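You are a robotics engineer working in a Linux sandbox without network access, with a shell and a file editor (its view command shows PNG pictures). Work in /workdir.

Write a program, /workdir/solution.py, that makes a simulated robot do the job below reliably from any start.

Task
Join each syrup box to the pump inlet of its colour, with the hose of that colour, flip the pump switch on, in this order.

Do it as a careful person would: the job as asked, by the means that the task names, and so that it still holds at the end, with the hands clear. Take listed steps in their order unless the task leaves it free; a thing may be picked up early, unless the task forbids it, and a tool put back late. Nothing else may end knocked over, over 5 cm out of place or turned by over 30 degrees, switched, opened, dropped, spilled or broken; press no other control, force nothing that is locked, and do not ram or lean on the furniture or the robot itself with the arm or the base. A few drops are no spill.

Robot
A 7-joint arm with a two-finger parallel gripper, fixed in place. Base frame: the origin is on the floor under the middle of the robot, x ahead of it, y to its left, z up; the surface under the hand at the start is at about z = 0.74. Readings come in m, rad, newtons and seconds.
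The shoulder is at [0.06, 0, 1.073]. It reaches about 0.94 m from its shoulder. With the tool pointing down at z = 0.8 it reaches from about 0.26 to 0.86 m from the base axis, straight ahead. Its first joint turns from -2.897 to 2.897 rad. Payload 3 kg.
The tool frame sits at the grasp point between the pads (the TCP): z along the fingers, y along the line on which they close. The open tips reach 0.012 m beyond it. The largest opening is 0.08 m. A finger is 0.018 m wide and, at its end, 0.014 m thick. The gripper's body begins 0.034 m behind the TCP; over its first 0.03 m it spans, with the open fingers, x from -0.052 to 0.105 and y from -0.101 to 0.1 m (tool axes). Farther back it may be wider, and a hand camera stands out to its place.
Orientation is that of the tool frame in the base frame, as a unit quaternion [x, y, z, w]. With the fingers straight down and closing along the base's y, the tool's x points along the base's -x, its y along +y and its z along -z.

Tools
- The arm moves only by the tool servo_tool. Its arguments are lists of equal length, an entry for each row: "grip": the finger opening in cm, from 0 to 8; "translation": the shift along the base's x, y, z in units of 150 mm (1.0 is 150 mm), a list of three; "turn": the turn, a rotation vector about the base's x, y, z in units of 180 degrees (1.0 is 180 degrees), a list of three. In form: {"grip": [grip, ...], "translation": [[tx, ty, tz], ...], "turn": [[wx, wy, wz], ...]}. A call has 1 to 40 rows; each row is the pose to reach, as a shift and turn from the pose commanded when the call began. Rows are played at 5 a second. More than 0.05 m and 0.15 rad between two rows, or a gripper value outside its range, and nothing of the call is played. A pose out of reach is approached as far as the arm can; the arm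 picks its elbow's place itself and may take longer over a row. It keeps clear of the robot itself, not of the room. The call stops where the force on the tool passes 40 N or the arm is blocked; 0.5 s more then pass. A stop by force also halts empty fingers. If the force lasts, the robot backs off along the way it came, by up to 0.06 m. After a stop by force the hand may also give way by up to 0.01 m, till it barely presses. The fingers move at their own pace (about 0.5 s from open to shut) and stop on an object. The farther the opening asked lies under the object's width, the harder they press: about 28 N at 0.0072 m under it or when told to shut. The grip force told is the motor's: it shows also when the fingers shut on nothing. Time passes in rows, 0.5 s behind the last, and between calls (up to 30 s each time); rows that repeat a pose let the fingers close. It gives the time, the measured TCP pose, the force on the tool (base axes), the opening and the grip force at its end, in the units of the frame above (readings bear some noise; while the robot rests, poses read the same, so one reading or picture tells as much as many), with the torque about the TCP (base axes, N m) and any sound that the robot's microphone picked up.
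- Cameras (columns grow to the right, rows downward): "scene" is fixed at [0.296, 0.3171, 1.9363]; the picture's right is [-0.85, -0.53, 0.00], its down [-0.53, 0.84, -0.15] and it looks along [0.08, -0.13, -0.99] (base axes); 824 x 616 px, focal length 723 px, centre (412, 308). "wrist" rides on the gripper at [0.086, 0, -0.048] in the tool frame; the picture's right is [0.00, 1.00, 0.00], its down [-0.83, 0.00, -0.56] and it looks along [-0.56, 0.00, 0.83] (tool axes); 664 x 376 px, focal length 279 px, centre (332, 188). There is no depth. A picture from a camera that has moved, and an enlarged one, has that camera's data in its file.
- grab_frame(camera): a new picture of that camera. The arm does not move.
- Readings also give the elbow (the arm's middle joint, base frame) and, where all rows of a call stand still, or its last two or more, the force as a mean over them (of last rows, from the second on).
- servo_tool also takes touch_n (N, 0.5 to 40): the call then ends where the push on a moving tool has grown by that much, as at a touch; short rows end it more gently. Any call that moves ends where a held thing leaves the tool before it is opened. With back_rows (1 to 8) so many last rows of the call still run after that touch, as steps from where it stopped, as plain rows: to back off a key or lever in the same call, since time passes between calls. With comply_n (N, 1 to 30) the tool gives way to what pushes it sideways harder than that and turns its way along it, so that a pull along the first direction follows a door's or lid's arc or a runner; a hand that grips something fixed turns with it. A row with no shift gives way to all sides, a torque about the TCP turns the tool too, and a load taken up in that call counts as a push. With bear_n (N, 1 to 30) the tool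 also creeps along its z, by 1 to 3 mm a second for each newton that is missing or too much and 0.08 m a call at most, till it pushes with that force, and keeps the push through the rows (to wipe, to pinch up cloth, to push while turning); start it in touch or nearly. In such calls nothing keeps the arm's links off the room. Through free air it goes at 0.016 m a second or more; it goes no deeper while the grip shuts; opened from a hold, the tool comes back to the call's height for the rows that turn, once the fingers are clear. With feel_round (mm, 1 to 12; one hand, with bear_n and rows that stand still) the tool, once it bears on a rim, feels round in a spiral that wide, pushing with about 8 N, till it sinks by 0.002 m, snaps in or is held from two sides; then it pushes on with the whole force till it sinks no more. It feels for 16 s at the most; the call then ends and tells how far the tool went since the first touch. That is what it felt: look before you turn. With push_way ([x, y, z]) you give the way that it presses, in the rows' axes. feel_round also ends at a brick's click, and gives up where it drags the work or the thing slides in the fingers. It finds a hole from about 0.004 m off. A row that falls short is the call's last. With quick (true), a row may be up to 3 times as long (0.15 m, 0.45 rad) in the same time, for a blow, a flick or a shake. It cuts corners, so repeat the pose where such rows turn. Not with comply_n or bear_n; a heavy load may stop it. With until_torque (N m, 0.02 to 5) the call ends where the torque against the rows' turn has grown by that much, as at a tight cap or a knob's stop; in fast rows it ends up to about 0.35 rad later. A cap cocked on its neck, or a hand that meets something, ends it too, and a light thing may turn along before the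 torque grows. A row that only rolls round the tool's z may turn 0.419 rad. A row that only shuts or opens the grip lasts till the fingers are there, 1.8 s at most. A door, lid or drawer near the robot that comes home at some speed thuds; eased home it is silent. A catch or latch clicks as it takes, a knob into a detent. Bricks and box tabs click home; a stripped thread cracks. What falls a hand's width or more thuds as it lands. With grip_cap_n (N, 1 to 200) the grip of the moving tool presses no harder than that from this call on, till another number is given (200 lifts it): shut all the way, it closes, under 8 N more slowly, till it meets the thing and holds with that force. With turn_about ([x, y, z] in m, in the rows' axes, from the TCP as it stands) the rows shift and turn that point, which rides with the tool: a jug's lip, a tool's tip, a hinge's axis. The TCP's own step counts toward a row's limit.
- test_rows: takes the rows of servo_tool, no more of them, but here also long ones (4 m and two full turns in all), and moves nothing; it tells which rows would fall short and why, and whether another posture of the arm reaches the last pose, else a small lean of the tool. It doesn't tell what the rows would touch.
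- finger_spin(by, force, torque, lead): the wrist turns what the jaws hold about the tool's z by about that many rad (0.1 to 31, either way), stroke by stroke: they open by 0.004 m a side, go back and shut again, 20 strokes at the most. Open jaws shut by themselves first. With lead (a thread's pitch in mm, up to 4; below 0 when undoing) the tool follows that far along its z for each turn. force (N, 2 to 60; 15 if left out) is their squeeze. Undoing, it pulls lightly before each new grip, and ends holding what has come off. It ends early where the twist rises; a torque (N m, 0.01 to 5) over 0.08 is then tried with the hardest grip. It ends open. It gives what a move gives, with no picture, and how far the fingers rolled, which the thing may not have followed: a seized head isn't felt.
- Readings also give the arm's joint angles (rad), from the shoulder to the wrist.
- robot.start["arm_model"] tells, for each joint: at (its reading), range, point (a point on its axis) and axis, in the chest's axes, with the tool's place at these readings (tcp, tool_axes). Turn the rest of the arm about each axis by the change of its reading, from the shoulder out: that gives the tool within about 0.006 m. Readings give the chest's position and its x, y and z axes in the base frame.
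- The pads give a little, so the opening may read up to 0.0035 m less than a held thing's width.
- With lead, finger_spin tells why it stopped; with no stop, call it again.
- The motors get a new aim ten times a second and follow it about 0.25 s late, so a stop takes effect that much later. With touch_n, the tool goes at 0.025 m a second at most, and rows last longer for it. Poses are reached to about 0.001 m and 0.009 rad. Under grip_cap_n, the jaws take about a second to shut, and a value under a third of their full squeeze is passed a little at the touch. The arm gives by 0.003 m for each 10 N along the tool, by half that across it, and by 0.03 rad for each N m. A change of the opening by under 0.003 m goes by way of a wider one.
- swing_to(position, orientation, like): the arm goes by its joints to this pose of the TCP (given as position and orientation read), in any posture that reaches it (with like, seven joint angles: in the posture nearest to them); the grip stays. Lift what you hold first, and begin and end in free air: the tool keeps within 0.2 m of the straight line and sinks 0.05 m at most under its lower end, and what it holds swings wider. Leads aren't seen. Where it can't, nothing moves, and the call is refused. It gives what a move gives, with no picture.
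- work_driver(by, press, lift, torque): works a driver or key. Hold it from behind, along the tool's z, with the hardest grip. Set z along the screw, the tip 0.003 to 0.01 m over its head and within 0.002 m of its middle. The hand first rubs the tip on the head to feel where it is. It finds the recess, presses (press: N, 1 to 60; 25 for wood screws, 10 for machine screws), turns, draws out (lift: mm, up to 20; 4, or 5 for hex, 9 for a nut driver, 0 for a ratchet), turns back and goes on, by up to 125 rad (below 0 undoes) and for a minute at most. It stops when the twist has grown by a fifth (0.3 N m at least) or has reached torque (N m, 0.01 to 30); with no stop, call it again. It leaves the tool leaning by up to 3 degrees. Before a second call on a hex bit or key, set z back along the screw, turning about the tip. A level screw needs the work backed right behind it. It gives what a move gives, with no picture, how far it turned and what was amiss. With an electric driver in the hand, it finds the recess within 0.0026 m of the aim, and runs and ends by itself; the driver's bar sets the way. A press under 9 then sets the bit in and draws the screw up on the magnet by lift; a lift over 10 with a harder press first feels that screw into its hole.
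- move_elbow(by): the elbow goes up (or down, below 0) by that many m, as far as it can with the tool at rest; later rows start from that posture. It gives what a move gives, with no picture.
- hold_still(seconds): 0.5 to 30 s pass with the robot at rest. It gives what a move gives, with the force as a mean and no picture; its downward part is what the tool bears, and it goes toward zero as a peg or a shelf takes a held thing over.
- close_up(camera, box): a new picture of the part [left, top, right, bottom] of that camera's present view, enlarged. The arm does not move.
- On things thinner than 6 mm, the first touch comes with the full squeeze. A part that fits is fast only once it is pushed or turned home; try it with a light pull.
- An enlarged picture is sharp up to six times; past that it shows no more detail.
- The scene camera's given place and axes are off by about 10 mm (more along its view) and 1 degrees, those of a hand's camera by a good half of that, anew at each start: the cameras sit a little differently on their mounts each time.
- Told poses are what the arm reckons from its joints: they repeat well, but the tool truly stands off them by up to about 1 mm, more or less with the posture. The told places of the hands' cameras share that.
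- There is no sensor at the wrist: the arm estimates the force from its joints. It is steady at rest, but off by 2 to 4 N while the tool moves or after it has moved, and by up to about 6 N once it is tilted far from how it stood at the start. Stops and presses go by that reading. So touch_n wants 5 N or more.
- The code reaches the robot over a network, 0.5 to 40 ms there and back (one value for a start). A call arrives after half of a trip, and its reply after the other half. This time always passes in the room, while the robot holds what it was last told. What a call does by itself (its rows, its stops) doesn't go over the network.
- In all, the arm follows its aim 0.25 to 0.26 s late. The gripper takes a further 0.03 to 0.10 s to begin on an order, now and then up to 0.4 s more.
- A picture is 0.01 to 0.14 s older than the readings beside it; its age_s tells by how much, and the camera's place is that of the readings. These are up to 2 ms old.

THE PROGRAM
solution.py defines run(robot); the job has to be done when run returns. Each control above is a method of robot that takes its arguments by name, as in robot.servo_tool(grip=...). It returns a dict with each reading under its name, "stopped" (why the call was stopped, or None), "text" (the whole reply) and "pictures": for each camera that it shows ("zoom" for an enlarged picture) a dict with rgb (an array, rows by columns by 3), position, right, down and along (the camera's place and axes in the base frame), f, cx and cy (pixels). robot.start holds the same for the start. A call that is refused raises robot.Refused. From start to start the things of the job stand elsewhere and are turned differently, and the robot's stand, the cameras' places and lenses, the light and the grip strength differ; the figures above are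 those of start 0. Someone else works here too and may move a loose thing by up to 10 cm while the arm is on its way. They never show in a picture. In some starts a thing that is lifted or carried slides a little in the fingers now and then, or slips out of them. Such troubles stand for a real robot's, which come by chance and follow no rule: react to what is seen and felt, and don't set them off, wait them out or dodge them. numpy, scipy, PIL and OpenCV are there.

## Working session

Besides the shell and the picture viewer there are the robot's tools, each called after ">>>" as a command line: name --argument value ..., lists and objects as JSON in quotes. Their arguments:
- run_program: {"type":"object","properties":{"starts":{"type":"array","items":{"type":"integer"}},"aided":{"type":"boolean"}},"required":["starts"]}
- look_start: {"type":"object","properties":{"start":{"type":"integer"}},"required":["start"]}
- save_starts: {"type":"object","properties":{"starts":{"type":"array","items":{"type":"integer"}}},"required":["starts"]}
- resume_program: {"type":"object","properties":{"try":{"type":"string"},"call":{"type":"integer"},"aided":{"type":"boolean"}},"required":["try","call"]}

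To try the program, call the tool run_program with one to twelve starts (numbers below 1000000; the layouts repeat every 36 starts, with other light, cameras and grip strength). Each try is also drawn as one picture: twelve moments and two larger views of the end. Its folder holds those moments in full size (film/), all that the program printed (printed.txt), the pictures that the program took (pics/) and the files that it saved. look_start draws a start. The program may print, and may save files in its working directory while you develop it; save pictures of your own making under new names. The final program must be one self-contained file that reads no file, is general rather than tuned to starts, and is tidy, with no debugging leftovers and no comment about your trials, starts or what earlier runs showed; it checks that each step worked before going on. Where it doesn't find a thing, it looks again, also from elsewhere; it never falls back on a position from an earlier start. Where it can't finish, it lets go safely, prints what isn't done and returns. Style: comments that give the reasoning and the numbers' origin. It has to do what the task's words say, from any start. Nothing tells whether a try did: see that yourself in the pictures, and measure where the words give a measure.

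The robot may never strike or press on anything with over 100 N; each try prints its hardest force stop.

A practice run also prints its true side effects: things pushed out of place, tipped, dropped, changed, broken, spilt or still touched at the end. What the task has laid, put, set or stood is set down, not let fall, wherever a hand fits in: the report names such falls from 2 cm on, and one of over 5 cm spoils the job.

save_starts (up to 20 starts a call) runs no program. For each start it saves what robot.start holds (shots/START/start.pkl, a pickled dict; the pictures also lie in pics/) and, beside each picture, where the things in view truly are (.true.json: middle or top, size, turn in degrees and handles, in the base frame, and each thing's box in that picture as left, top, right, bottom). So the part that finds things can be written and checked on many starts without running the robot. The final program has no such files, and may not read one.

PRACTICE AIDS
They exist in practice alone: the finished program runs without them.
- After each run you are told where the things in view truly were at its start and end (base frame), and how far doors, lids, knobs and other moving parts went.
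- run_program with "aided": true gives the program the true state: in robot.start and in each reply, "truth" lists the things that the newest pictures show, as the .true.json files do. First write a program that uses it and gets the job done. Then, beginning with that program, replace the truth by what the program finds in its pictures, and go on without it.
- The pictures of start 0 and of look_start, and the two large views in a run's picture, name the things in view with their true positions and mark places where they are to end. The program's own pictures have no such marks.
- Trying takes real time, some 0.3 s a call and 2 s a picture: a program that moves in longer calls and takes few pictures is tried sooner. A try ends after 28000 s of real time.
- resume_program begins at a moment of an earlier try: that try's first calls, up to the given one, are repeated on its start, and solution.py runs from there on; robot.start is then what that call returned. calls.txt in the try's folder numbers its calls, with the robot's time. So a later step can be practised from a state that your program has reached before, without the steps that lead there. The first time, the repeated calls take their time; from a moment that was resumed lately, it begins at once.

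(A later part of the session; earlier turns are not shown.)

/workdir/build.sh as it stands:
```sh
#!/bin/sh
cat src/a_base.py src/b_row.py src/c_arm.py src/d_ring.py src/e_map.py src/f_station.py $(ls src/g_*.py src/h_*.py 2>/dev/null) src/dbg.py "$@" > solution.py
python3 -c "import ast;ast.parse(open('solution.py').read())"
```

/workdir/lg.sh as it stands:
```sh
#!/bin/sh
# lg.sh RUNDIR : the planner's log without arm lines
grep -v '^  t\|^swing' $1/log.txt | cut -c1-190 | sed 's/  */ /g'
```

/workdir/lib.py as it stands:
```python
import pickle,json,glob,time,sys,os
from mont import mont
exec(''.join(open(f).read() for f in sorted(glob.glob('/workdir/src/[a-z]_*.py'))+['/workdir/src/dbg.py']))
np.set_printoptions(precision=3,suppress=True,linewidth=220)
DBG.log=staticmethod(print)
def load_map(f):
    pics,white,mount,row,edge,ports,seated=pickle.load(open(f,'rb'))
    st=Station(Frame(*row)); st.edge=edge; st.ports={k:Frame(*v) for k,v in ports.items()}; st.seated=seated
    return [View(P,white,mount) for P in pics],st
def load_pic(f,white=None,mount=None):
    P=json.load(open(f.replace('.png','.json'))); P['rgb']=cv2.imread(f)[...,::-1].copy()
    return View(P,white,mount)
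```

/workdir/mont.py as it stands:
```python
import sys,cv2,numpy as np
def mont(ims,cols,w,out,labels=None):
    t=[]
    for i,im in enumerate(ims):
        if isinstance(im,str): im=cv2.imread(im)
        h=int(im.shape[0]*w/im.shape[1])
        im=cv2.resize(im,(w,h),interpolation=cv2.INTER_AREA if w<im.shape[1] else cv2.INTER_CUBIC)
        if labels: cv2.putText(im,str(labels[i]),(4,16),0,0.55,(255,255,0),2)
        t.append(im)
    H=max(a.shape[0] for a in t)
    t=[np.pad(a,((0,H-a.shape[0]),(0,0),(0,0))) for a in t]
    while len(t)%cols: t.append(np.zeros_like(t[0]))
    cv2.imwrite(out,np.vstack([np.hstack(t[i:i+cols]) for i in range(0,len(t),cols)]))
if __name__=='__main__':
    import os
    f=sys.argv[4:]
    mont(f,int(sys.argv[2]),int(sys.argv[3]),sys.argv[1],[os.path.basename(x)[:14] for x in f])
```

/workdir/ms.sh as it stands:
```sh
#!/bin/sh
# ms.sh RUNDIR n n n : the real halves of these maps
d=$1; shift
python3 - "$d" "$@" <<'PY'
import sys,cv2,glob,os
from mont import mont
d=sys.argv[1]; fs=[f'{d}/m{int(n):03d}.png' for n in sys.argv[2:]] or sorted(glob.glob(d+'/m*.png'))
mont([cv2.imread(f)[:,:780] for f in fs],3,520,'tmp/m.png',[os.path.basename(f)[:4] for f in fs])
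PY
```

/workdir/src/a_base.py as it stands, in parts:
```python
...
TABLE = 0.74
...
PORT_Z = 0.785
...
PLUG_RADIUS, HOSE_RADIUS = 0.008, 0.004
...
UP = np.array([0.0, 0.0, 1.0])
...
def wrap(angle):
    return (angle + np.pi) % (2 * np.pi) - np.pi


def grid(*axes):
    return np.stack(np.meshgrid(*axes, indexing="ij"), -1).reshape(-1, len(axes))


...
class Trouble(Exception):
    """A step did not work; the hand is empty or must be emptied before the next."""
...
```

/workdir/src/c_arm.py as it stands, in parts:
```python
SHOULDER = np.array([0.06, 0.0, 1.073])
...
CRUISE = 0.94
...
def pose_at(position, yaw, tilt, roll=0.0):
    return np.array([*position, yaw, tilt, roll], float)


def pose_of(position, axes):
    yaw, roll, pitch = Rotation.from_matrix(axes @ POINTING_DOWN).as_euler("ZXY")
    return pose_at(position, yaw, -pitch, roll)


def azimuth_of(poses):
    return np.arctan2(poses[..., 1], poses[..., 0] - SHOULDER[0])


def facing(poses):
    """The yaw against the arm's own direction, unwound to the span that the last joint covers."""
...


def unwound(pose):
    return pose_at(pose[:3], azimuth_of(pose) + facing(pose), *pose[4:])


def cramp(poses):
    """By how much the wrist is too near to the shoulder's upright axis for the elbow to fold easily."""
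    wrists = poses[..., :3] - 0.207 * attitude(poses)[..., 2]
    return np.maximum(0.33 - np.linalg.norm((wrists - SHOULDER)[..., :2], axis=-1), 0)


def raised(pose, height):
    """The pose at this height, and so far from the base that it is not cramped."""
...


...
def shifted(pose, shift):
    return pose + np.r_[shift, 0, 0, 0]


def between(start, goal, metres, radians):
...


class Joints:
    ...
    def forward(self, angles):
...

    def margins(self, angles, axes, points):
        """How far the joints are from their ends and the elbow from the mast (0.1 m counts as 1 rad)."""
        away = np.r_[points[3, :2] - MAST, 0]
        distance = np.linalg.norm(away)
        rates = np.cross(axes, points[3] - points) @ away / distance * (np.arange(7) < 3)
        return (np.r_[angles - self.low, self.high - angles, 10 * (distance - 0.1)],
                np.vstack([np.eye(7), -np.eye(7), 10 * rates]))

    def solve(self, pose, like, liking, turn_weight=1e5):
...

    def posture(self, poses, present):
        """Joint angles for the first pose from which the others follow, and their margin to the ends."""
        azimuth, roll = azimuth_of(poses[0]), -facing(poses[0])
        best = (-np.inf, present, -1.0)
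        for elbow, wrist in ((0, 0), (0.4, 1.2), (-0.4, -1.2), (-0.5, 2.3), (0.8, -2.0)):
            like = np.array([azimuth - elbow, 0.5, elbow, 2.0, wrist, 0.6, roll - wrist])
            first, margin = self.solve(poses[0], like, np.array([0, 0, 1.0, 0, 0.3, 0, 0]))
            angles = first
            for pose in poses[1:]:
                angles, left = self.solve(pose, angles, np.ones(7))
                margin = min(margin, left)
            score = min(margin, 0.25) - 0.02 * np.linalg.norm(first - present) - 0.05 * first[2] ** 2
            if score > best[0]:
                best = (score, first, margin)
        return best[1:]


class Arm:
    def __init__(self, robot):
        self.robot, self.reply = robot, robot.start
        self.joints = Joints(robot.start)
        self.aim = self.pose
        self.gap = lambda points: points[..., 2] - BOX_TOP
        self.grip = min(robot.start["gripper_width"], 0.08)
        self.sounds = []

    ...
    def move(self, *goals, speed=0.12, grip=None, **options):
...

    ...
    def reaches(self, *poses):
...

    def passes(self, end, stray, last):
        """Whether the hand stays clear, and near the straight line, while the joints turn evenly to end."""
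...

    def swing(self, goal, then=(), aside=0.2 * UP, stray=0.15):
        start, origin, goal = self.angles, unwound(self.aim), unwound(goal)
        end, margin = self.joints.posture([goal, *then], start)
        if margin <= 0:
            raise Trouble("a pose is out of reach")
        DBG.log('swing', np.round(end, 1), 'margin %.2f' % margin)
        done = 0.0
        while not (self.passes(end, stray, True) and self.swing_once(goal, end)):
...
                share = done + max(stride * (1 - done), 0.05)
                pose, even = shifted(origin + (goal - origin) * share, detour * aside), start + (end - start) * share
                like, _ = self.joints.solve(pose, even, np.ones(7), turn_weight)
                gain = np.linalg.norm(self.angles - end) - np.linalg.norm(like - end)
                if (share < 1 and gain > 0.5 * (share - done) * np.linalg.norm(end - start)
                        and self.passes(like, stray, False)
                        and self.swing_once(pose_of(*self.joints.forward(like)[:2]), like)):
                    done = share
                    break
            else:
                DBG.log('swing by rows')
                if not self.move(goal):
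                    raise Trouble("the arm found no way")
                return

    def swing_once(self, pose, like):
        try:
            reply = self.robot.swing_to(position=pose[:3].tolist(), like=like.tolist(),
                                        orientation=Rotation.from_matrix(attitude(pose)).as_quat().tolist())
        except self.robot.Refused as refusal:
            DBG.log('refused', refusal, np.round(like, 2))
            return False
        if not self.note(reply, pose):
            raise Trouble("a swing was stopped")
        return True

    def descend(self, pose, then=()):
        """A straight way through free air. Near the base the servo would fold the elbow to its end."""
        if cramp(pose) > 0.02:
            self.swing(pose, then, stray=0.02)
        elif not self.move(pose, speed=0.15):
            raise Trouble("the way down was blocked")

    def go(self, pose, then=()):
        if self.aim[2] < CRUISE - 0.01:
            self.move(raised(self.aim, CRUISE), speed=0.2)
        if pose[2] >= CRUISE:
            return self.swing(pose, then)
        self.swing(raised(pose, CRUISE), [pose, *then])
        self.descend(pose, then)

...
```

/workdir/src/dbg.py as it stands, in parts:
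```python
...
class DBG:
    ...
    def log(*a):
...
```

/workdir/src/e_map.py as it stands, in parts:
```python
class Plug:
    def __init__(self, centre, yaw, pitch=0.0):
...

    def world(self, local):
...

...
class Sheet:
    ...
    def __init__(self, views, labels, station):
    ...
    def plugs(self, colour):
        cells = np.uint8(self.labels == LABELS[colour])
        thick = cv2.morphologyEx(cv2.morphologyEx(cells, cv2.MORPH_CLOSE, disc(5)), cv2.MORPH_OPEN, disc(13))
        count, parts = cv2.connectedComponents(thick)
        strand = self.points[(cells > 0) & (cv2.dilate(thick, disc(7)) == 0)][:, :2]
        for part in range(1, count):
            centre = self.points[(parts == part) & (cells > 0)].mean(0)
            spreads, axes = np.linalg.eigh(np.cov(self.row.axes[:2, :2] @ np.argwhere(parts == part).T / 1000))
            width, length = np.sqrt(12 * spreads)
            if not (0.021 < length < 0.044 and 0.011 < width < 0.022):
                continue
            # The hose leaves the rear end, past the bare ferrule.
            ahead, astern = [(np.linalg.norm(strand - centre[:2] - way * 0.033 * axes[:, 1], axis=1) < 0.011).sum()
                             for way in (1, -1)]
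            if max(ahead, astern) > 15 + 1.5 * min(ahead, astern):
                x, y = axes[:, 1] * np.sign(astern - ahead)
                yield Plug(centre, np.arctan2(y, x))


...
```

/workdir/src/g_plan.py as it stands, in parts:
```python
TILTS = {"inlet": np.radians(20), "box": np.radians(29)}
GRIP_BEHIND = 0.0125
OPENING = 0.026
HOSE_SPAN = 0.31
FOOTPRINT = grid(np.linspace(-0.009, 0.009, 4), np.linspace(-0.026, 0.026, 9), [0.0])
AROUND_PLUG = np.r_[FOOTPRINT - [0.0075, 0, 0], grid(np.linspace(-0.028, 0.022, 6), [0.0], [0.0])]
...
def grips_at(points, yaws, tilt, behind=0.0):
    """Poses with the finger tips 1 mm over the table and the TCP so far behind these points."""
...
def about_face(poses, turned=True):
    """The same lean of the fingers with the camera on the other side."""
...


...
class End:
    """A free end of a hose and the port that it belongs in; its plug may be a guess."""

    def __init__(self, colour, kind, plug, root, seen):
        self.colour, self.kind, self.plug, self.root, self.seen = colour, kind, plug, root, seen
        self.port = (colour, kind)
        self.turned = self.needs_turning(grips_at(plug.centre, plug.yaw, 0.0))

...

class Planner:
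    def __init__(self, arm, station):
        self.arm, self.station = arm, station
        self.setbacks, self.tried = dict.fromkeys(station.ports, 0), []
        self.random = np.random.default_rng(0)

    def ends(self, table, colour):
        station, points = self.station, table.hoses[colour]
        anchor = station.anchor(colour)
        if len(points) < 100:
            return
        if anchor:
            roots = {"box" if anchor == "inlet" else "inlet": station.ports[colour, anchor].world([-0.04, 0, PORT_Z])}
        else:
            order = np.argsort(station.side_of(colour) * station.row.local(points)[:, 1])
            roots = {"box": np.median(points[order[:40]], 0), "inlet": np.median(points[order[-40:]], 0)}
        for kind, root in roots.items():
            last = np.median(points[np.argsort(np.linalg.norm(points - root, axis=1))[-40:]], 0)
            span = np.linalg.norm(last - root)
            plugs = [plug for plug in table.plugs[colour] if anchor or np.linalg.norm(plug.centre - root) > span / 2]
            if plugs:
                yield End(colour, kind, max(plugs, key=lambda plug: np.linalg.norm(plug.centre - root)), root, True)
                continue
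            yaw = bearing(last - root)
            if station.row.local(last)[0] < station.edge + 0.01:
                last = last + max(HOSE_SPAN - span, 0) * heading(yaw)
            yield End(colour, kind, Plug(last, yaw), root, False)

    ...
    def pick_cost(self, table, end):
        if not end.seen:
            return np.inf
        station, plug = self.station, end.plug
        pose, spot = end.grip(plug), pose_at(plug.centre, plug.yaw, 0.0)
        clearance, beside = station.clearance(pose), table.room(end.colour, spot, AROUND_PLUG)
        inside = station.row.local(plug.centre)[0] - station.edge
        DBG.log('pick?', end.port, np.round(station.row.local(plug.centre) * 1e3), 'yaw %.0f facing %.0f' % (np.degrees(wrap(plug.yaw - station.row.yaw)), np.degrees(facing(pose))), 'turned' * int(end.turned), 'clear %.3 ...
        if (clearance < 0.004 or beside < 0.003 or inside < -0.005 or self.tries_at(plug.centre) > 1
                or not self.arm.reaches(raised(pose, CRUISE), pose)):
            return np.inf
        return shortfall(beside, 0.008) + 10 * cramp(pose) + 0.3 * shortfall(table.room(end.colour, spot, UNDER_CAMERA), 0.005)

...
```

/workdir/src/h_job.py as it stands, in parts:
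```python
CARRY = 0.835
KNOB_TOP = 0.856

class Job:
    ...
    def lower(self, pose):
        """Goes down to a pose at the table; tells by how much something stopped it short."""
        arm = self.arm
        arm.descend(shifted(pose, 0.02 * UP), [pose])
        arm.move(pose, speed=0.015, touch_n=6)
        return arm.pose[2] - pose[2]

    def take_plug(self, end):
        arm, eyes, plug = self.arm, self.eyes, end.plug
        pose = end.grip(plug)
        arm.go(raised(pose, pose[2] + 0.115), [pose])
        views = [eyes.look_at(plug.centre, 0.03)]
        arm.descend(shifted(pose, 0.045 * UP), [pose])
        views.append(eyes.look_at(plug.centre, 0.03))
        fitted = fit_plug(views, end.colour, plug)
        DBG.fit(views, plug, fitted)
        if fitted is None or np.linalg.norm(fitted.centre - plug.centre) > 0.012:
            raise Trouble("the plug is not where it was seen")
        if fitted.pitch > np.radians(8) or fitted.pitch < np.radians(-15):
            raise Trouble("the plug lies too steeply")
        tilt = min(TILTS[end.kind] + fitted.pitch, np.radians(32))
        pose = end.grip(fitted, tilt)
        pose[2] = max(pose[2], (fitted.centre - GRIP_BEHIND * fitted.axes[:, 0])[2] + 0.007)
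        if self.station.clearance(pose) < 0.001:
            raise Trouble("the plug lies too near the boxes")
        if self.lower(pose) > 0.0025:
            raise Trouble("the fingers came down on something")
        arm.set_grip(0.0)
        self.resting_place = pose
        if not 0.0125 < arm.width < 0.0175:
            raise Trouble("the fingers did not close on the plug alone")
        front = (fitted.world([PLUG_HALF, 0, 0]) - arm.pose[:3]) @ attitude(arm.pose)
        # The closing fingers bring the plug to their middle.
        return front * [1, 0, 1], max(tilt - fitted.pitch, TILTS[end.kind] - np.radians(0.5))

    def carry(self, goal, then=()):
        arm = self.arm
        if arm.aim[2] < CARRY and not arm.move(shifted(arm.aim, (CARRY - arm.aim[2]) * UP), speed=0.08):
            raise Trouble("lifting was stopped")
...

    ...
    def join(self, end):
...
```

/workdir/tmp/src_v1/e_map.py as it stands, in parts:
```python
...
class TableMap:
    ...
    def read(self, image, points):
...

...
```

```bash
cd /workdir && ./ms.sh runs/019_start69 $(./lg.sh runs/019_start69 | grep '^MAP' | sed 's/MAP m0*//; s/^$/0/' | sed -n '6,21p' | awk 'NR%2==0 || NR==15'); grep -m3 -B3 -A1 refused runs/019_start69/log.txt | cut -c1-330 | head -12;  grep -B3 -A3 'swing by rows' runs/019_start69/log.txt runs/019_start37/log.txt -h | cut -c1-170 | head -40
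```

```text
  t467.4 [0.3758, -0.0352, 0.756] [-89.7, 28.9, -0.0] F [-0.5, 0.4, 0.1] w 0.0146 q [-1.9, -0.6, 2.3, 2.9, 0.1, 0.1, 1.9]   
  t468.9 [0.3751, -0.0347, 0.8344] [-89.6, 29.0, -0.1] F [-0.3, -0.2, -1.3] w 0.0146 q [-1.3, -0.6, 1.7, 3.0, 0.3, 0.3, 1.6]   
swing [-1.6  0.4  1.3  2.7 -2.3  0.2  1.8] margin 0.26
refused it found no way there; nothing moved [-1.36 -0.18  1.29  2.9  -1.15  0.19  1.82]
refused it found no way there; nothing moved [-1.26 -0.25  1.17  2.96 -1.2   0.11  1.82]
refused it found no way there; nothing moved [-0.93 -0.28  1.13  2.99 -0.85  0.49  1.81]
  t470.9 [0.3979, -0.0284, 0.8384] [-66.9, 26.3, -10.5] F [-1.2, 1.4, -0.1] w 0.0146 q [-1.4, -0.3, 1.5, 2.9, -0.6, 0.4, 1.8]   
  t504.1 [0.3534, -0.0327, 1.0493] [-101.3, 25.4, -4.9] F [0.7, 0.8, -1.1] w 0.0254 q [-0.3, -0.7, 0.4, 2.8, -0.2, 1.2, 1.8]   
  t505.7 [0.3485, -0.0329, 0.8753] [-98.0, 12.9, -18.6] F [-0.9, 0.2, 0.0] w 0.0254 q [-0.1, -0.2, 0.0, 2.8, -0.2, 0.8, 1.8]   
  t507.3 [0.3461, -0.0326, 0.8297] [-99.4, 11.5, -22.3] F [-0.6, 1.2, 0.7] w 0.0254 q [0.3, 0.0, -0.4, 2.8, -0.2, 0.8, 1.8]   
swing by rows
  t511.8 [0.3365, -0.0314, 0.8009] [-102.5, 29.2, 0.2] F [-0.7, 0.1, 0.4] w 0.0254 q [1.9, 0.9, -1.2, 2.9, 1.1, 0.6, 1.4]   
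fit yellow [ 0.3343 -0.039   0.7487] [-110.6    3.3] agree 34.5
  t512.8 [0.3387, -0.0274, 0.7764] [-110.5, 32.0, 0.1] F [0.3, -0.7, -0.4] w 0.0254 q [1.8, 1.0, -1.1, 2.8, 1.0, 0.7, 1.5]   
--
  t555.1 [0.2968, 0.1254, 0.8129] [56.6, 0.2, -0.1] F [1.2, 0.2, 1.4] w 0.0254 q [-0.7, -0.6, 1.7, 3.0, 1.5, 0.6, -1.4]   
swing [ 1.   0.2 -0.1  2.9  1.4  0.  -1.5] margin 0.12
  t557.1 [0.2971, 0.1252, 0.907] [56.7, -9.4, 15.8] F [-1.7, 0.8, -0.6] w 0.0254 q [-0.4, -0.6, 0.9, 2.9, 0.7, 1.1, -1.1]   
swing by rows
  t559.5 [0.2967, 0.1251, 0.773] [56.7, 0.1, -0.1] F [-1.5, 0.5, 1.1] w 0.0254 q [-1.1, -0.6, 2.0, 2.9, 1.6, 0.5, -1.6]   
  t561.4 [0.297, 0.1252, 0.7529] [56.7, -0.0, 0.0] F [-0.2, -0.3, 1.9] w 0.0254 q [-1.2, -0.7, 2.2, 2.9, 1.8, 0.5, -1.7]   
  t562.3 [0.297, 0.1252, 0.753] [56.7, -0.0, 0.0] F [-0.5, -0.7, 2.4] w 0.005 q [-1.2, -0.7, 2.2, 2.9, 1.8, 0.5, -1.7]   
--
  t593.3 [0.3714, -0.0948, 0.9567] [-97.2, 27.0, -7.5] F [-2.1, 0.8, -1.6] w 0.026 q [-0.8, -0.6, 0.7, 2.9, -0.1, 0.8, 1.6]   
  t595.2 [0.3615, -0.0923, 0.8393] [-103.3, -24.6, -8.9] F [0.2, 2.5, 2.7] w 0.026 q [-0.7, -0.0, 0.2, 2.8, 0.6, 0.7, 0.8]   
  t596.5 [0.359, -0.0914, 0.8359] [-103.1, -28.4, -5.9] F [-0.2, 2.5, 0.8] w 0.026 q [-0.7, -0.0, 0.2, 2.8, 0.8, 0.7, 0.7]   
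swing by rows
  t601.1 [0.3372, -0.0853, 0.8016] [-94.2, 28.8, 0.2] F [-0.2, 0.7, 0.3] w 0.026 q [-1.4, -1.0, 2.0, 2.9, 1.4, 0.5, 0.9]   
fit green [ 0.3353 -0.0959  0.7471] [-93.6   0. ] agree 34.5
swing [ 0.8  0.6 -0.5  2.5  2.5 -0.3 -0.5] margin 0.27
swing by rows
  t602.3 [0.336, -0.084, 0.7756] [-93.6, 29.1, 0.2] F [0.5, -0.5, -0.2] w 0.026 q [-1.5, -1.0, 2.2, 2.9, 1.5, 0.5, 0.8]   
  t604.2 [0.336, -0.0839, 0.7554] [-93.7, 29.0, 0.1] F [2.0, 1.6, 0.7] w 0.026 q [-1.6, -1.1, 2.2, 2.8, 1.6, 0.5, 0.8]   
  t605.1 [0.336, -0.0839, 0.7554] [-93.7, 29.0, 0.1] F [2.5, 1.4, 1.0] w 0.0148 q [-1.6, -1.1, 2.2, 2.8, 1.6, 0.5, 0.8]   
--
  t608.8 [0.3706, -0.0892, 0.8385] [-63.8, 27.6, 2.2] F [1.5, 0.8, 1.2] w 0.0148 q [-1.5, -0.8, 1.9, 2.9, 1.8, 0.3, -0.1]   
  t610.0 [0.3822, -0.0915, 0.8394] [-54.7, 26.5, 1.1] F [-1.0, 0.3, -1.1] w 0.0148 q [-1.5, -0.8, 1.9, 2.9, 1.9, 0.3, -0.4]   
  t611.1 [0.3877, -0.0922, 0.8393] [-49.7, 26.0, 1.3] F [0.9, 1.4, 1.7] w 0.0148 q [-1.6, -0.7, 1.9, 2.8, 2.0, 0.2, -0.6]   
swing by rows
  t613.1 [0.4508, -0.1023, 0.8458] [0.5, 29.0, -0.0] F [-0.1, 1.6, 1.3] w 0.0148 q [-1.7, -1.0, 1.7, 2.8, 2.1, 0.9, -1.6]   
aim ('green', 'box') 60 [ 2.1 -0.5 -0.5] 62
  t615.3 [0.4821, -0.1027, 0.7925] [0.8, 29.1, -0.1] F [1.7, 2.1, 2.5] w 0.0148 q [-1.9, -1.1, 1.9, 2.6, 2.2, 0.9, -1.7]   
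--
  t478.0 [0.4555, 0.1915, 0.8353] [-41.7, 29.3, -0.0] F [-1.7, 1.1, -0.9] w 0.0146 q [-1.3, -0.6, 2.0, 2.7, 0.1, 0.2, 1.4]   
swing [-0.6  0.5  0.8  2.4 -2.1  0.1  1.5] margin 0.62
  t480.2 [0.4123, 0.1657, 0.8412] [-0.7, 23.4, -6.6] F [2.5, 2.3, -0.9] w 0.0146 q [-1.3, -0.4, 1.7, 2.8, -1.0, -0.1, 1.5]   
swing by rows
```

View /workdir/tmp/m.png

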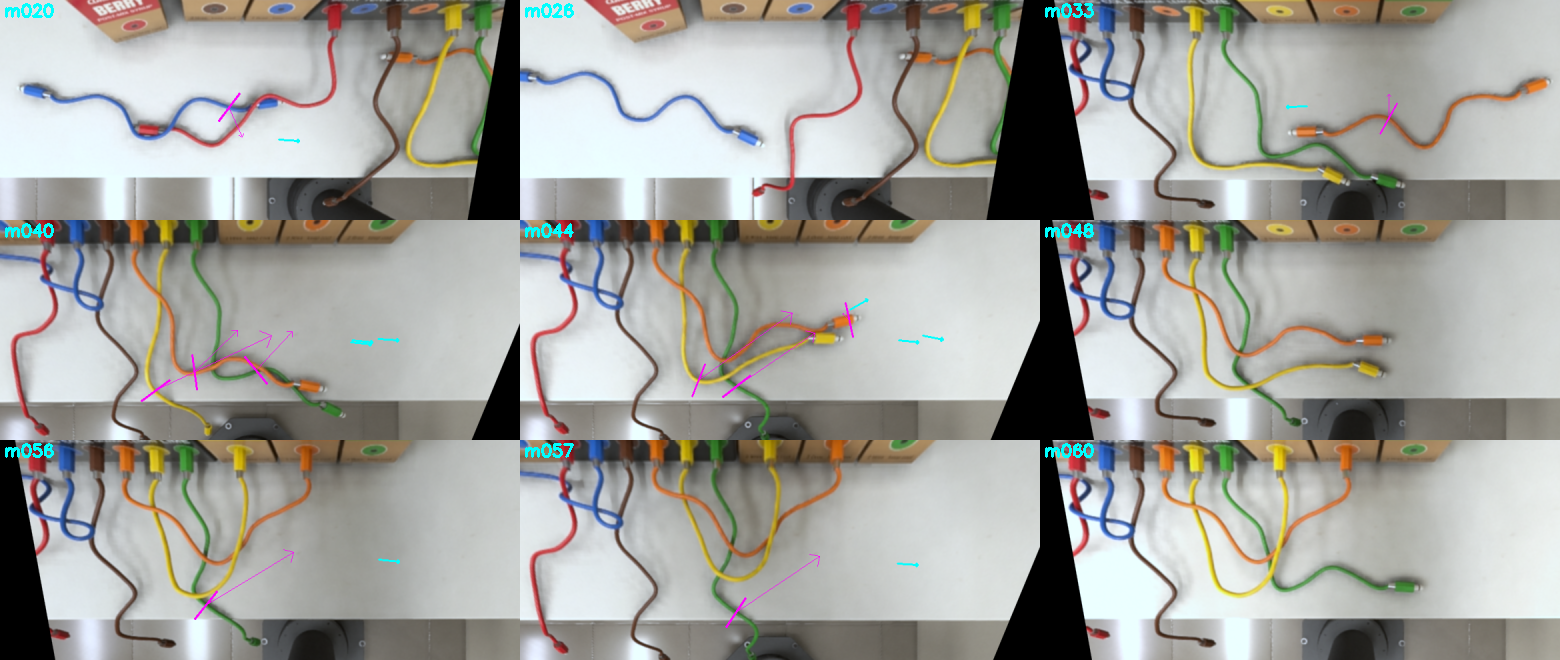

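```bash
cd /workdir && python3 mont.py tmp/m.png 1 1400 runs/019_start69/m064.png runs/019_start69/m081.png; ls runs/019_start69/m06[3-5].png; awk "/JOIN \('blue', 'inlet'\)/{p=1} p{print} /SEATED \('blue', 'inlet'\)/{exit}" runs/019_start69/log.txt | cut -c1-130 | head -18; ./lg.sh runs/019_start69 | grep -B2 "JOIN ('blue', 'inlet')"
```

```text
runs/019_start69/m064.png
JOIN ('blue', 'inlet')
swing [ 1.   0.4 -0.   1.8 -0.   1.3 -3.2] margin 0.45
  t253.6 [0.354, 0.4995, 0.9402] [-116.4, 20.0, 0.2] F [-1.2, -1.1, 1.3] w 0.026 q [1.0, 0.4, 0.1, 1.8, -0.1, 1.3, -3.2]   
  t254.7 [0.3543, 0.4997, 0.87] [-116.4, 20.0, 0.2] F [-0.3, -0.7, 1.4] w 0.026 q [1.0, 0.5, 0.1, 1.8, -0.1, 1.2, -3.2]   
  t255.9 [0.3546, 0.4997, 0.8007] [-116.4, 20.0, 0.2] F [0.7, 0.6, 1.7] w 0.026 q [1.0, 0.7, 0.1, 1.8, -0.1, 1.0, -3.2]   
fit blue [0.3481 0.489  0.7473] [-115.4   -0.7] agree 42.5
  t256.7 [0.3534, 0.5006, 0.7759] [-115.3, 20.0, 0.1] F [-0.7, 0.7, 0.5] w 0.026 q [1.0, 0.7, 0.1, 1.8, -0.1, 1.0, -3.2]   
  t258.6 [0.3536, 0.5005, 0.7557] [-115.3, 20.0, 0.1] F [0.5, 1.3, 1.0] w 0.026 q [1.0, 0.8, 0.0, 1.8, -0.1, 1.0, -3.2]   
  t259.5 [0.3536, 0.5005, 0.7559] [-115.4, 20.2, 0.2] F [1.1, 0.0, 1.0] w 0.0146 q [1.0, 0.8, 0.0, 1.8, -0.1, 1.0, -3.2]   
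  t261.0 [0.3533, 0.5004, 0.8343] [-115.4, 20.2, 0.2] F [-1.2, 0.6, -1.4] w 0.0146 q [1.0, 0.6, 0.1, 1.8, -0.1, 1.1, -3.2]   
swing [ 0.8  0.3 -0.1  2.5 -0.9  0.2  1.5] margin 0.45
  t264.3 [0.3873, 0.4053, 0.8403] [119.8, 6.6, -0.0] F [0.0, 1.6, 0.4] w 0.0146 q [0.6, 0.3, 0.3, 2.4, 0.0, 0.4, -1.3]   
  t267.3 [0.3556, 0.357, 0.8429] [60.3, 17.6, -4.1] F [1.5, 2.4, 2.9] w 0.0146 q [0.8, 0.2, -0.0, 2.6, -0.7, -0.0, 0.4]   
  t269.5 [0.4496, 0.3097, 0.8453] [0.1, 20.0, -0.1] F [-1.8, 1.5, 1.4] w 0.0146 q [0.8, 0.3, -0.2, 2.5, -0.9, 0.2, 1.5]   
aim ('blue', 'inlet') 41 [-0.  -0.2 -0.2] 41
  t271.7 [0.4788, 0.3104, 0.7935] [0.1, 20.0, -0.1] F [1.4, 1.4, 2.7] w 0.0146 q [0.8, 0.5, -0.2, 2.4, -1.1, 0.1, 1.6]   
  t273.4 [0.49, 0.3098, 0.7932] [0.1, 20.0, -0.1] F [-2.9, -2.1, 3.0] w 0.0146 q [0.8, 0.5, -0.2, 2.3, -1.0, 0.1, 1.6]   
  t274.1 [0.4918, 0.3097, 0.7934] [0.1, 20.0, -0.1] F [-5.5, -1.7, 3.4] w 0.0146 q [0.8, 0.5, -0.2, 2.3, -1.0, 0.1, 1.6]   
pick? ('blue', 'box') [-84. 582. 748.] yaw 83 facing 18 clear 0.044 beside 0.040 0 False
pick? ('blue', 'inlet') [-176. 238. 749.] yaw -116 facing 184 clear 0.052 beside 0.040 0 True
JOIN ('blue', 'inlet')
```

View /workdir/tmp/m.png

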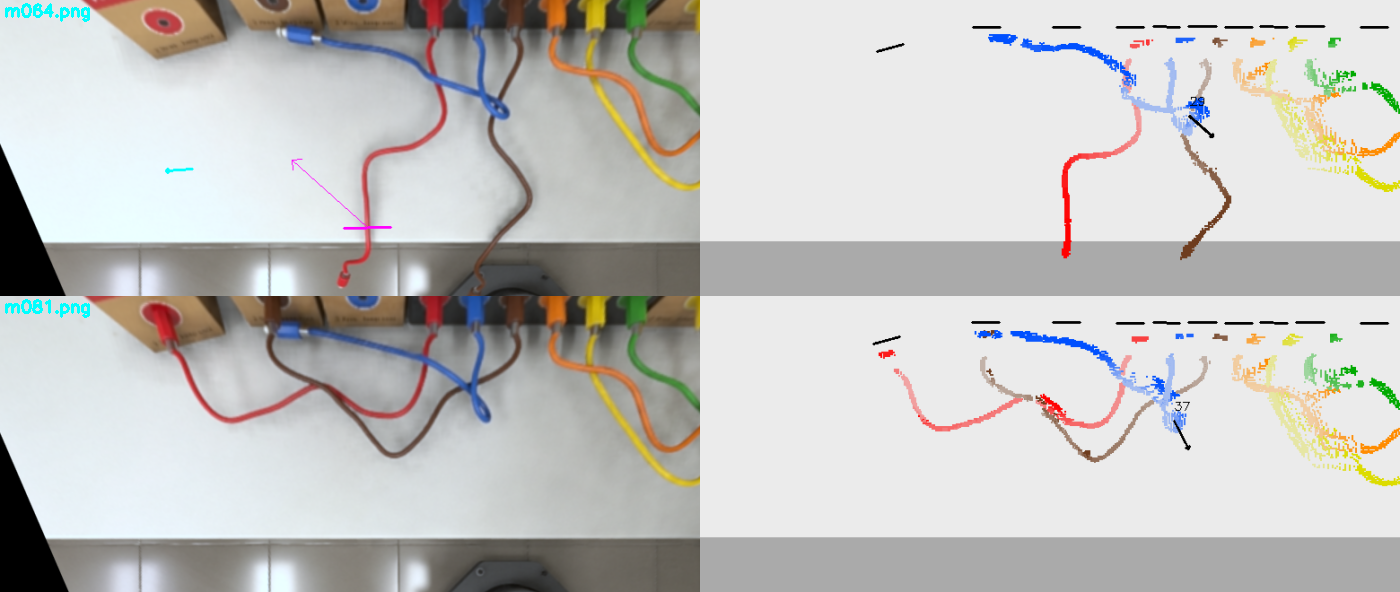

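```bash
cd /workdir && cat > t_x.py <<'EOF'
from lib import *
class R: start=pickle.load(open('shots/33/start.pkl','rb'))
J=Arm(R).joints
F=np.arange(-120,211,15)
print('        ',' '.join('%4d'%f for f in F))
for tilt in (29,0,-20):
  for r in (0.22,0.26,0.3,0.34,0.4,0.5,0.6,0.7,0.8):
    row=[]
    for f in F:
        p=grips_at(SHOULDER+[r,0,0],np.radians(f),np.radians(abs(tilt))); p[4]=np.radians(tilt)
        best=-1
        for e,w in ((0,0),(0.4,1.2),(-0.4,-1.2),(0.4,-1.2),(-0.4,1.2)):
            q,m=J.solve(p,np.array([-e,0.5,e,2.0,w,0.6,-np.radians(f)-w]),np.array([0,0,1.0,0,0.3,0,0]))
            q2,m2=J.solve(shifted(p,0.08*UP),q,np.ones(7))
            if abs(q[2])<1.0 and abs(q[4])<1.9 and abs(q[6]+np.radians(f)+q[4]*np.cos(q[5]))<2.5: best=max(best,min(m,m2))
        row.append(best)
    print('%3d %.2f'%(tilt,r),' '.join('%4d'%(m*100) if m>0 else '   .' for m in row))
EOF
python3 t_x.py
```

```text
         -120 -105  -90  -75  -60  -45  -30  -15    0   15   30   45   60   75   90  105  120  135  150  165  180  195  210
 29 0.22    6    0    .    7    .    .    .    .    .    .    .    .    .    7    .    2    0    4    7    9   16   15    7
 29 0.26   15   11    6   12    1    .    .    .    .    .    .    .    0   12    6   11   12   16   21   21   21   21   19
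 29 0.30   25   20   15   10   14    .    .    .    .    .    .    .   14   10   15   20   24   28   31   33   34   33   31
 29 0.34   25   29   23   18   15    7    .    .    .    .    .    7   18   21   25   30   36   41   44   46   47   47   36
 29 0.40   25   43   40   33   29   19    0    .    .    .    0   19   35   38   43   49   55   59   64   66   68   55   40
 29 0.50   24   34   65   63   58   40   20    8    3    8   20   61   64   69   75   83   88   94   91   92   77   59   42
 29 0.60   18   27   55   64   77   67   47   29   25   82   90   92   96   99  100   96   92   88   85   71   70   57   38
 29 0.70   11   27   47   53   60   70   68   66   72   80   82   85   84   80   75   69   61   51   24    .    .    .   20
 29 0.80    .    .    .   40   53   59   61   62   63   62   61   59   53   42    .    .    .    .    .    .    .    .    .
  0 0.22    .    .    .    .    .    .    .    .    .    .    .    .    .    .    .    .    .    .    .    .    .    .    .
  0 0.26   11   11   11   11   11   11   11   11   11   11   11   11   11   11   11   11   11   11   11   11   11   11   11
  0 0.30    1    1    1    1    1    1    1    1    1    1    1    1    1    1    1    1    1    1    1    1    1    1    1
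  0 0.34   22   12   22   12   22   22   22   22   22   22   22   22   22   22   22   22   22   22   22   22   22   22   22
  0 0.40   29   33   33   33   33   33   33   33   33   33   33   33   33   33   33   33   33   33   33   33   33   33   29
  0 0.50   39   65   67   67   67   67   67   67   67   67   67   67   67   67   67   67   67   67   67   67   67   65   39
  0 0.60   38   64   91   91  100  100  100  100  100  100  100  100  100  100  100  100  100  100  100   91   90   64   38
  0 0.70   32   58   68   78   81   81   81   81   81   81   81   81   81   81   81   81   81   81   81   78   68   58   32
  0 0.80    .    .    2    2    2    2    2    2    2    2    2    2    2    2    2    2    2    2    2    2    2    .    .
-20 0.22    .    .    .    .    .    .    6    .    .    .    6    .    .    .    9    .    .    .    .    .    .    .    .
-20 0.26    .    .    .    6    4    7    9   17   17   17   16    7    4    7    2    9    1    .    .    .    .    .    .
-20 0.30    .    8   10   16   19   22   23   22   23   22   23   22   19   16   13    9    9    4    .    .    .    .    .
-20 0.34   17   18   21   25   28   31   34   35   36   35   34   31   28   25   21   18   17   11    4    .    .    .    0
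-20 0.40   34   36   39   43   47   51   54   55   56   55   54   51   47   43   39   36   34   33   18   10    7   10   16
-20 0.50   64   67   72   77   82   86   90   92   92   92   90   86   82   77   72   67   64   61   60   60   60   59   50
-20 0.60   79   97   95  100   97   95   93   92   91   92   93   95   97  100  102   98   97   93   91   83   74   69   48
-20 0.70   65   75   78   74   70   65   61   58   56   58   61   65   70   74   78   82   84   86   86   79   77   73   35
-20 0.80   44   40    .    .    .    .    .    .    .    .    .    .    .    .    .   40   51   56   59   60   60   48   26
```

```bash
cd /workdir && python3 - <<'EOF'
def sub(f,a,b):
    s=open(f).read(); assert s.count(a)==1,(f,a,s.count(a)); open(f,'w').write(s.replace(a,b))
f='src/c_arm.py'
s=open(f).read()
a=s.index('def unwound'); b=s.index('def cramp'); s=s[:a]+s[b:]
a=s.index('    def posture(self'); b=s.index('class Arm:')
s=s[:a]+'''    def follow(self, poses, angles):
        """The joint angles after going through these poses, and the least margin on the way."""
        margin = np.inf
        for pose in poses:
            if margin > 0:
                angles, left = self.solve(pose, angles, np.ones(7))
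                margin = min(margin, left)
        return angles, margin

    def posture(self, poses, present):
        """Joint angles for the first pose from which the others follow, and their margin to the ends."""
        azimuth, roll = azimuth_of(poses[0]), -facing(poses[0])
        best = (-np.inf, present, -1.0)
        for elbow, wrist in ((0, 0), (0.4, 1.2), (-0.4, -1.2), (-0.5, 2.3), (0.8, -2.0), (1.0, 0), (-1.0, 0)):
            like = np.array([azimuth - elbow, 0.5, elbow, 2.0, wrist, 0.6, roll - wrist])
            first, margin = self.solve(poses[0], like, np.array([0, 0, 1.0, 0, 0.3, 0, 0]))
            margin = min(margin, self.follow(poses[1:], first)[1])
            score = min(margin, 0.25) - 0.02 * np.linalg.norm(first - present) - 0.03 * first[2] ** 2
            if margin > 0 and score > best[0]:
                best = (score, first, margin)
            if margin > 0.4:
                break
        return best[1:]


'''+s[b:]
a=s.index('    def swing(self'); b=s.index('    def swing_once')
s=s[:a]+'''    def swing(self, goal, then=(), straight=False, aside=0.2 * UP):
        start, origin, stray = self.angles, self.aim, 0.025 if straight else 0.15
        end, margin = self.joints.follow(between(origin, goal, 0.1, 0.6), start) if straight else (start, 0)
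        if margin < 0.03 or self.joints.follow(then, end)[1] < 0.03:
            DBG.log('fresh' * straight)
            end, margin = self.joints.posture([goal, *then], start)
        if margin <= 0:
            raise Trouble("a pose is out of reach")
        DBG.log('swing', np.round(end, 1), 'margin %.2f' % margin)
        done = 0.0
        while not (self.passes(end, stray, True) and self.swing_once(goal, end)):
            for turn_weight, stride, detour in grid([10, 0.01], [0.5, 0.3, 0.15, 0.07], [0, 0.2, 0.5, 1]):
                share = done + max(stride * (1 - done), 0.05)
                pose, even = shifted(origin + (goal - origin) * share, detour * aside), start + (end - start) * share
                pose[3] = self.joints.pose(even)[3]
                like, _ = self.joints.solve(pose, even, np.ones(7), turn_weight)
                gain = np.linalg.norm(self.angles - end) - np.linalg.norm(like - end)
                if (share < 1 and gain > 0.5 * (share - done) * np.linalg.norm(end - start)
                        and self.passes(like, stray, False) and self.swing_once(self.joints.pose(like), like)):
                    done = share
                    break
            else:
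                DBG.log('swing by rows')
                if not self.move(goal):
                    raise Trouble("the arm found no way")
                return

'''+s[b:]
open(f,'w').write(s)
sub(f,'''    def margins(self''','''    def pose(self, angles):
        return pose_of(*self.forward(angles)[:2])

    def margins(self''')
sub(f,'''    def descend(self, pose, then=()):
        """A straight way through free air. Near the base the servo would fold the elbow to its end."""
        if cramp(pose) > 0.02:
            self.swing(pose, then, stray=0.02)
        elif not self.move(pose, speed=0.15):
            raise Trouble("the way down was blocked")
''','''    def travel(self, pose, then=(), speed=0.15):
        """A straight way through free air. Near the base the servo would fold the elbow to its end."""
        if cramp(pose) > 0.02:
            self.swing(pose, then, straight=True)
        elif not self.move(pose, speed=speed):
            raise Trouble("the way was blocked")
''')
sub(f,'self.descend(pose, then)','self.travel(pose, then)')
f='src/h_job.py'
s=open(f).read().replace('arm.descend(','arm.travel('); open(f,'w').write(s)
sub(f,'''        if arm.aim[2] < CARRY and not arm.move(shifted(arm.aim, (CARRY - arm.aim[2]) * UP), speed=0.08):
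            raise Trouble("lifting was stopped")
        arm.swing(goal, then, aside=-0.07 * self.station.row.axes[:, 0], stray=0.025)''','''        if arm.aim[2] < CARRY:
            arm.travel(shifted(arm.aim, (CARRY - arm.aim[2]) * UP), speed=0.08)
        arm.swing(goal, then, straight=True, aside=-0.07 * self.station.row.axes[:, 0])''')
sub(f,'arm.go(raised(pose, pose[2] + 0.115), [pose])','arm.go(raised(pose, pose[2] + 0.115), end.journey())')
sub(f,'''CARRY = 0.835
''','')
f='src/g_plan.py'
sub(f,'OPENING = 0.026\n','OPENING = 0.026\nCARRY = 0.835\n')
s=open(f).read()
a=s.index('    def __init__(self, colour, kind, plug'); b=s.index('class Planner')
s=s[:a]+'''    def __init__(self, port, face, plug, root, seen):
        self.port, self.face, self.plug, self.root, self.seen = port, face, plug, root, seen
        self.colour, self.kind = port
        self.turned = self.needs_turning(grips_at(plug.centre, plug.yaw, 0.0))

    def needs_turning(self, poses):
        """The plug must be turned to its port the short way round, or the hose curls into a loop."""
        unwound = wrap(poses[..., 3] - self.face.yaw) + wrap(self.face.yaw - azimuth_of(poses))
        return (self.kind == "inlet") & (unwound < np.radians(-90))

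    def grip(self, plug, tilt=None):
        return about_face(grips_at(plug.centre, plug.yaw, tilt or TILTS[self.kind], GRIP_BEHIND), self.turned)

    def journey(self):
        """The hand's rough way from the plug to the port."""
        pick = self.grip(self.plug)
        before, home = (about_face(pose_at(self.face.world([u, 0, z]), self.face.yaw, TILTS[self.kind]), self.turned)
                        for u, z in ((-0.075, CARRY), (-0.02, PORT_Z + PLUG_RADIUS)))
        return [pick, *between(shifted(pick, (CARRY - pick[2]) * UP), before, 0.15, 0.7), home]


'''+s[b:]
open(f,'w').write(s)
sub(f,'''                yield End(colour, kind, max(plugs, key=lambda plug: np.linalg.norm(plug.centre - root)), root, True)
''','''                yield End(port, face, max(plugs, key=lambda plug: np.linalg.norm(plug.centre - root)), root, True)
''')
sub(f,'yield End(colour, kind, Plug(last, yaw), root, False)','yield End(port, face, Plug(last, yaw), root, False)')
sub(f,'''        for kind, root in roots.items():
''','''        for kind, root in roots.items():
            port, face = (colour, kind), station.ports[colour, kind]
''')
sub(f,'or not self.arm.reaches(raised(pose, CRUISE), pose)):','or not self.arm.reaches(raised(pose, CRUISE), *end.journey())):')
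sub(f,"self.arm.reaches(raised(pose, CRUISE), pose))","'m %.2f %.2f' % (self.arm.joints.posture([raised(pose, CRUISE), pose], self.arm.angles)[1], self.arm.joints.posture([raised(pose, CRUISE), *end.journey()], self.arm.angles)[1]) if clearance > 0.004 and beside > 0.003 else '')")
f='src/e_map.py'
sub(f,'''            if not (0.021 < length < 0.044 and 0.011 < width < 0.022):''','''            if not (0.021 < length < 0.044 and 0.011 < width < 0.022 and centre[2] < TABLE + 0.026):''')
EOF
sed -i "s/            DBG.log('fresh' \* straight)/            if straight: DBG.log('fresh')/" src/c_arm.py
./build.sh; cat > t_chain.py <<'EOF'
from lib import *
import re
DBG.log=staticmethod(lambda *a:None)
for d in sys.argv[1:]:
    class R: start=pickle.load(open('shots/%d/start.pkl'%(int(re.search(r'start(\d+)',d).group(1))%36),'rb'))
    arm=Arm(R); J=arm.joints
    views,st=load_map(sorted(glob.glob(d+'/d*_map.pkl'))[-1]); out=[]
    for l in open(d+'/log.txt'):
        if l.startswith('JOIN'): port=eval(l[5:])
        if l.startswith('fit'):
            n=[float(x) for x in re.findall(r'-?\d+\.?\d*',l)]
            e=End(port,st.ports[port],Plug(n[:3],np.radians(n[3])),None,True); p=e.grip(e.plug); t=time.time()
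            q,m=J.posture([raised(p,CRUISE),*e.journey()],arm.angles)
            out.append('%s.%s%s %.2f'%(port[0][:3],port[1][0],'T'*int(e.turned),m)+(' (f%.0f r%.2f alone %.2f)'%(np.degrees(facing(p)),np.linalg.norm(p[:2]-SHOULDER[:2]),J.posture([raised(p,CRUISE),p],arm.angles)[1]) if m<0.15 else ''))
    print(d[5:],' | '.join(out),'%.2fs'%(time.time()-t))
EOF
python3 t_chain.py runs/018_* runs/019_*
```

```text
018_start36 gre.i 0.16 | bro.iT 0.31 | bro.iT 0.31 | bro.iT 0.36 | red.iT 0.46 | red.iT 0.46 | ora.i 0.20 | yel.b 0.25 | ora.b 0.16 | yel.i 0.20 | red.iT 0.48 | red.iT 0.48 | blu.iT 0.43 | red.b 0.48 | red.iT 0.41 | blu.b 0.27 0.10s
018_start40 gre.i 0.43 | red.i 0.23 | bro.iT 0.32 | bro.iT 0.32 | bro.iT 0.42 | blu.iT 0.47 | yel.i 0.69 | ora.i 0.65 | gre.b 0.25 | yel.b 0.27 | ora.b 0.26 | blu.b 0.44 | red.b 0.34 | bro.b 0.39 0.12s
018_start41 gre.i 0.23 | bro.iT 0.54 | bro.iT 0.54 | red.iT 0.67 | bro.iT 0.53 | bro.iT 0.54 | bro.b 0.25 | blu.iT 0.62 | yel.i 0.25 | ora.i 0.40 | yel.b 0.08 (f-71 r0.39 alone 0.25) | blu.b 0.26 | red.b 0.24 | bro.iT 0.54 0.01s
018_start69 yel.i 0.17 | gre.i 0.21 | red.iT 0.65 | bro.iT 0.50 | red.iT 0.65 | bro.iT 0.50 | blu.iT 0.57 | bro.b 0.54 | ora.i 0.22 | yel.b 0.18 0.12s
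019_start37 bro.iT 0.47 | red.iT 0.59 | blu.iT 0.56 | gre.i 0.23 | yel.i 0.26 | ora.i 0.20 | gre.b 0.04 (f-76 r0.36 alone 0.19) | yel.b 0.08 (f-67 r0.45 alone 0.25) | ora.b 0.10 (f-67 r0.44 alone 0.25) | blu.b 0.21 | red.b 0.23 | bro.b 0.29 | bro.b 0.29 | bro.b 0.27 0.13s
019_start42 gre.i 0.25 | yel.i 0.38 | red.iT 0.61 | blu.iT 0.57 | bro.iT 0.54 | ora.i 0.27 | yel.b 0.18 | ora.b 0.18 | gre.b 0.18 | blu.b 0.44 | red.b 0.52 | bro.b 0.56 0.02s
019_start44 gre.i 0.75 | bro.iT 0.81 | red.iT 0.88 | blu.iT 0.84 | blu.iT 0.84 | blu.iT 0.85 | blu.iT 0.85 | yel.i 0.75 | yel.i 0.75 | yel.i 0.72 | ora.i 0.76 | gre.b 0.28 | ora.b 0.28 | yel.b 0.26 | blu.b 0.62 | red.b 0.42 | bro.b 0.54 0.01s
019_start69 yel.i 0.17 | gre.i 0.21 | red.iT 0.65 | bro.iT 0.50 | blu.iT 0.57 | ora.i 0.23 | ora.b 0.18 | yel.b 0.17 | gre.b 0.13 (f-77 r0.29 alone 0.18) | red.b 0.51 | bro.b 0.54 0.01s
```

```bash
cd /workdir && python3 - <<'EOF'
def sub(f,a,b):
    s=open(f).read(); assert s.count(a)==1,(f,a,s.count(a)); open(f,'w').write(s.replace(a,b))
f='src/g_plan.py'
sub(f,'''    def needs_turning(self, poses):
        """The plug must be turned to its port the short way round, or the hose curls into a loop."""
        unwound = wrap(poses[..., 3] - self.face.yaw) + wrap(self.face.yaw - azimuth_of(poses))
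        return (self.kind == "inlet") & (unwound < np.radians(-90))
''','''    def winding(self, poses):
        """The facing from which the hand turns the plug to its port the short way; the long way curls the hose."""
        return wrap(poses[..., 3] - self.face.yaw) + wrap(self.face.yaw - azimuth_of(poses))

    def needs_turning(self, poses):
        return (self.kind == "inlet") & (self.winding(poses) < np.radians(-90))
''')
sub(f,'or not self.arm.reaches(raised(pose, CRUISE), *end.journey())):','''or (end.winding(pose) < np.radians(-115) and not end.turned)
                or not self.arm.reaches(raised(pose, CRUISE), pose)):''')
sub(f,"'m %.2f %.2f' % (self.arm.joints.posture([raised(pose, CRUISE), pose], self.arm.angles)[1], self.arm.joints.posture([raised(pose, CRUISE), *end.journey()], self.arm.angles)[1]) if clearance > 0.004 and beside > 0.003 else '')","clearance > 0.004 and beside > 0.003 and self.arm.reaches(raised(pose, CRUISE), pose))")
f='src/h_job.py'
sub(f,'''        arm.go(raised(pose, pose[2] + 0.115), end.journey())
''','''        whole = arm.reaches(raised(pose, CRUISE), *end.journey())
        arm.go(raised(pose, pose[2] + 0.115), end.journey() if whole else [pose])
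''')
EOF
./build.sh; ./lg.sh runs/019_start44 | grep -B3 'steeply\|too near\|not where\|FEEL' | grep -v '^--\|^MAP' | cut -c1-120; ./lg.sh runs/019_start37 | grep -B5 'not where' | grep 'pick\|fit'; ./lg.sh runs/019_start42 | grep -B3 'FEEL'
```

```text
pick? ('blue', 'inlet') [-156. 72. 749.] yaw -81 facing 75 turned clear 0.013 beside 0.016 0 True
JOIN ('blue', 'inlet')
fit blue [0.2817 0.5254 0.7502] [-37.8 8. ] agree 37.0
TROUBLE the plug lies too steeply
pick? ('blue', 'inlet') [-156. 73. 749.] yaw -80 facing 76 turned clear 0.014 beside 0.014 1 True
JOIN ('blue', 'inlet')
fit blue [0.2821 0.5245 0.7515] [-37.7 10.9] agree 35.5
TROUBLE the plug lies too steeply
pick? ('blue', 'inlet') [-193. 73. 751.] yaw -106 facing 49 turned clear 0.034 beside 0.027 0 True
JOIN ('blue', 'inlet')
fit blue [0.2552 0.4981 0.7507] [-61.8 8.3] agree 36.0
TROUBLE the plug lies too steeply
pick? ('yellow', 'inlet') [-113. -49. 749.] yaw 95 facing 87 clear 0.004 beside 0.040 0 True
JOIN ('yellow', 'inlet')
fit yellow [0.3962 0.4671 0.7475] [136.7 -0.4] agree 31.5
TROUBLE the plug lies too near the boxes
pick? ('yellow', 'inlet') [-113. -48. 748.] yaw 96 facing 88 clear 0.005 beside 0.040 1 True
JOIN ('yellow', 'inlet')
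fit yellow [0.3972 0.4668 0.748 ] [134.1 0.7] agree 24.5
TROUBLE the plug is not where it was seen
JOIN ('yellow', 'inlet')
fit yellow [0.3575 0.3926 0.7504] [152.9 -2.4] agree 39.0
aim ('yellow', 'inlet') 40 [-0.3 -0. 0.5] 31
FEEL
fit brown [0.0077 0.5419 0.7478] [140.1 -1.5] agree 26.0
fit brown [0.0071 0.5423 0.7475] [140.3 -1. ] agree 26.0
pick? ('brown', 'inlet') [-124. 165. 752.] yaw -81 facing 55 turned clear 0.024 beside 0.000 0 True
JOIN ('blue', 'inlet')
fit blue [0.4002 0.2669 0.7504] [-91. 6.6] agree 39.5
FEEL
```

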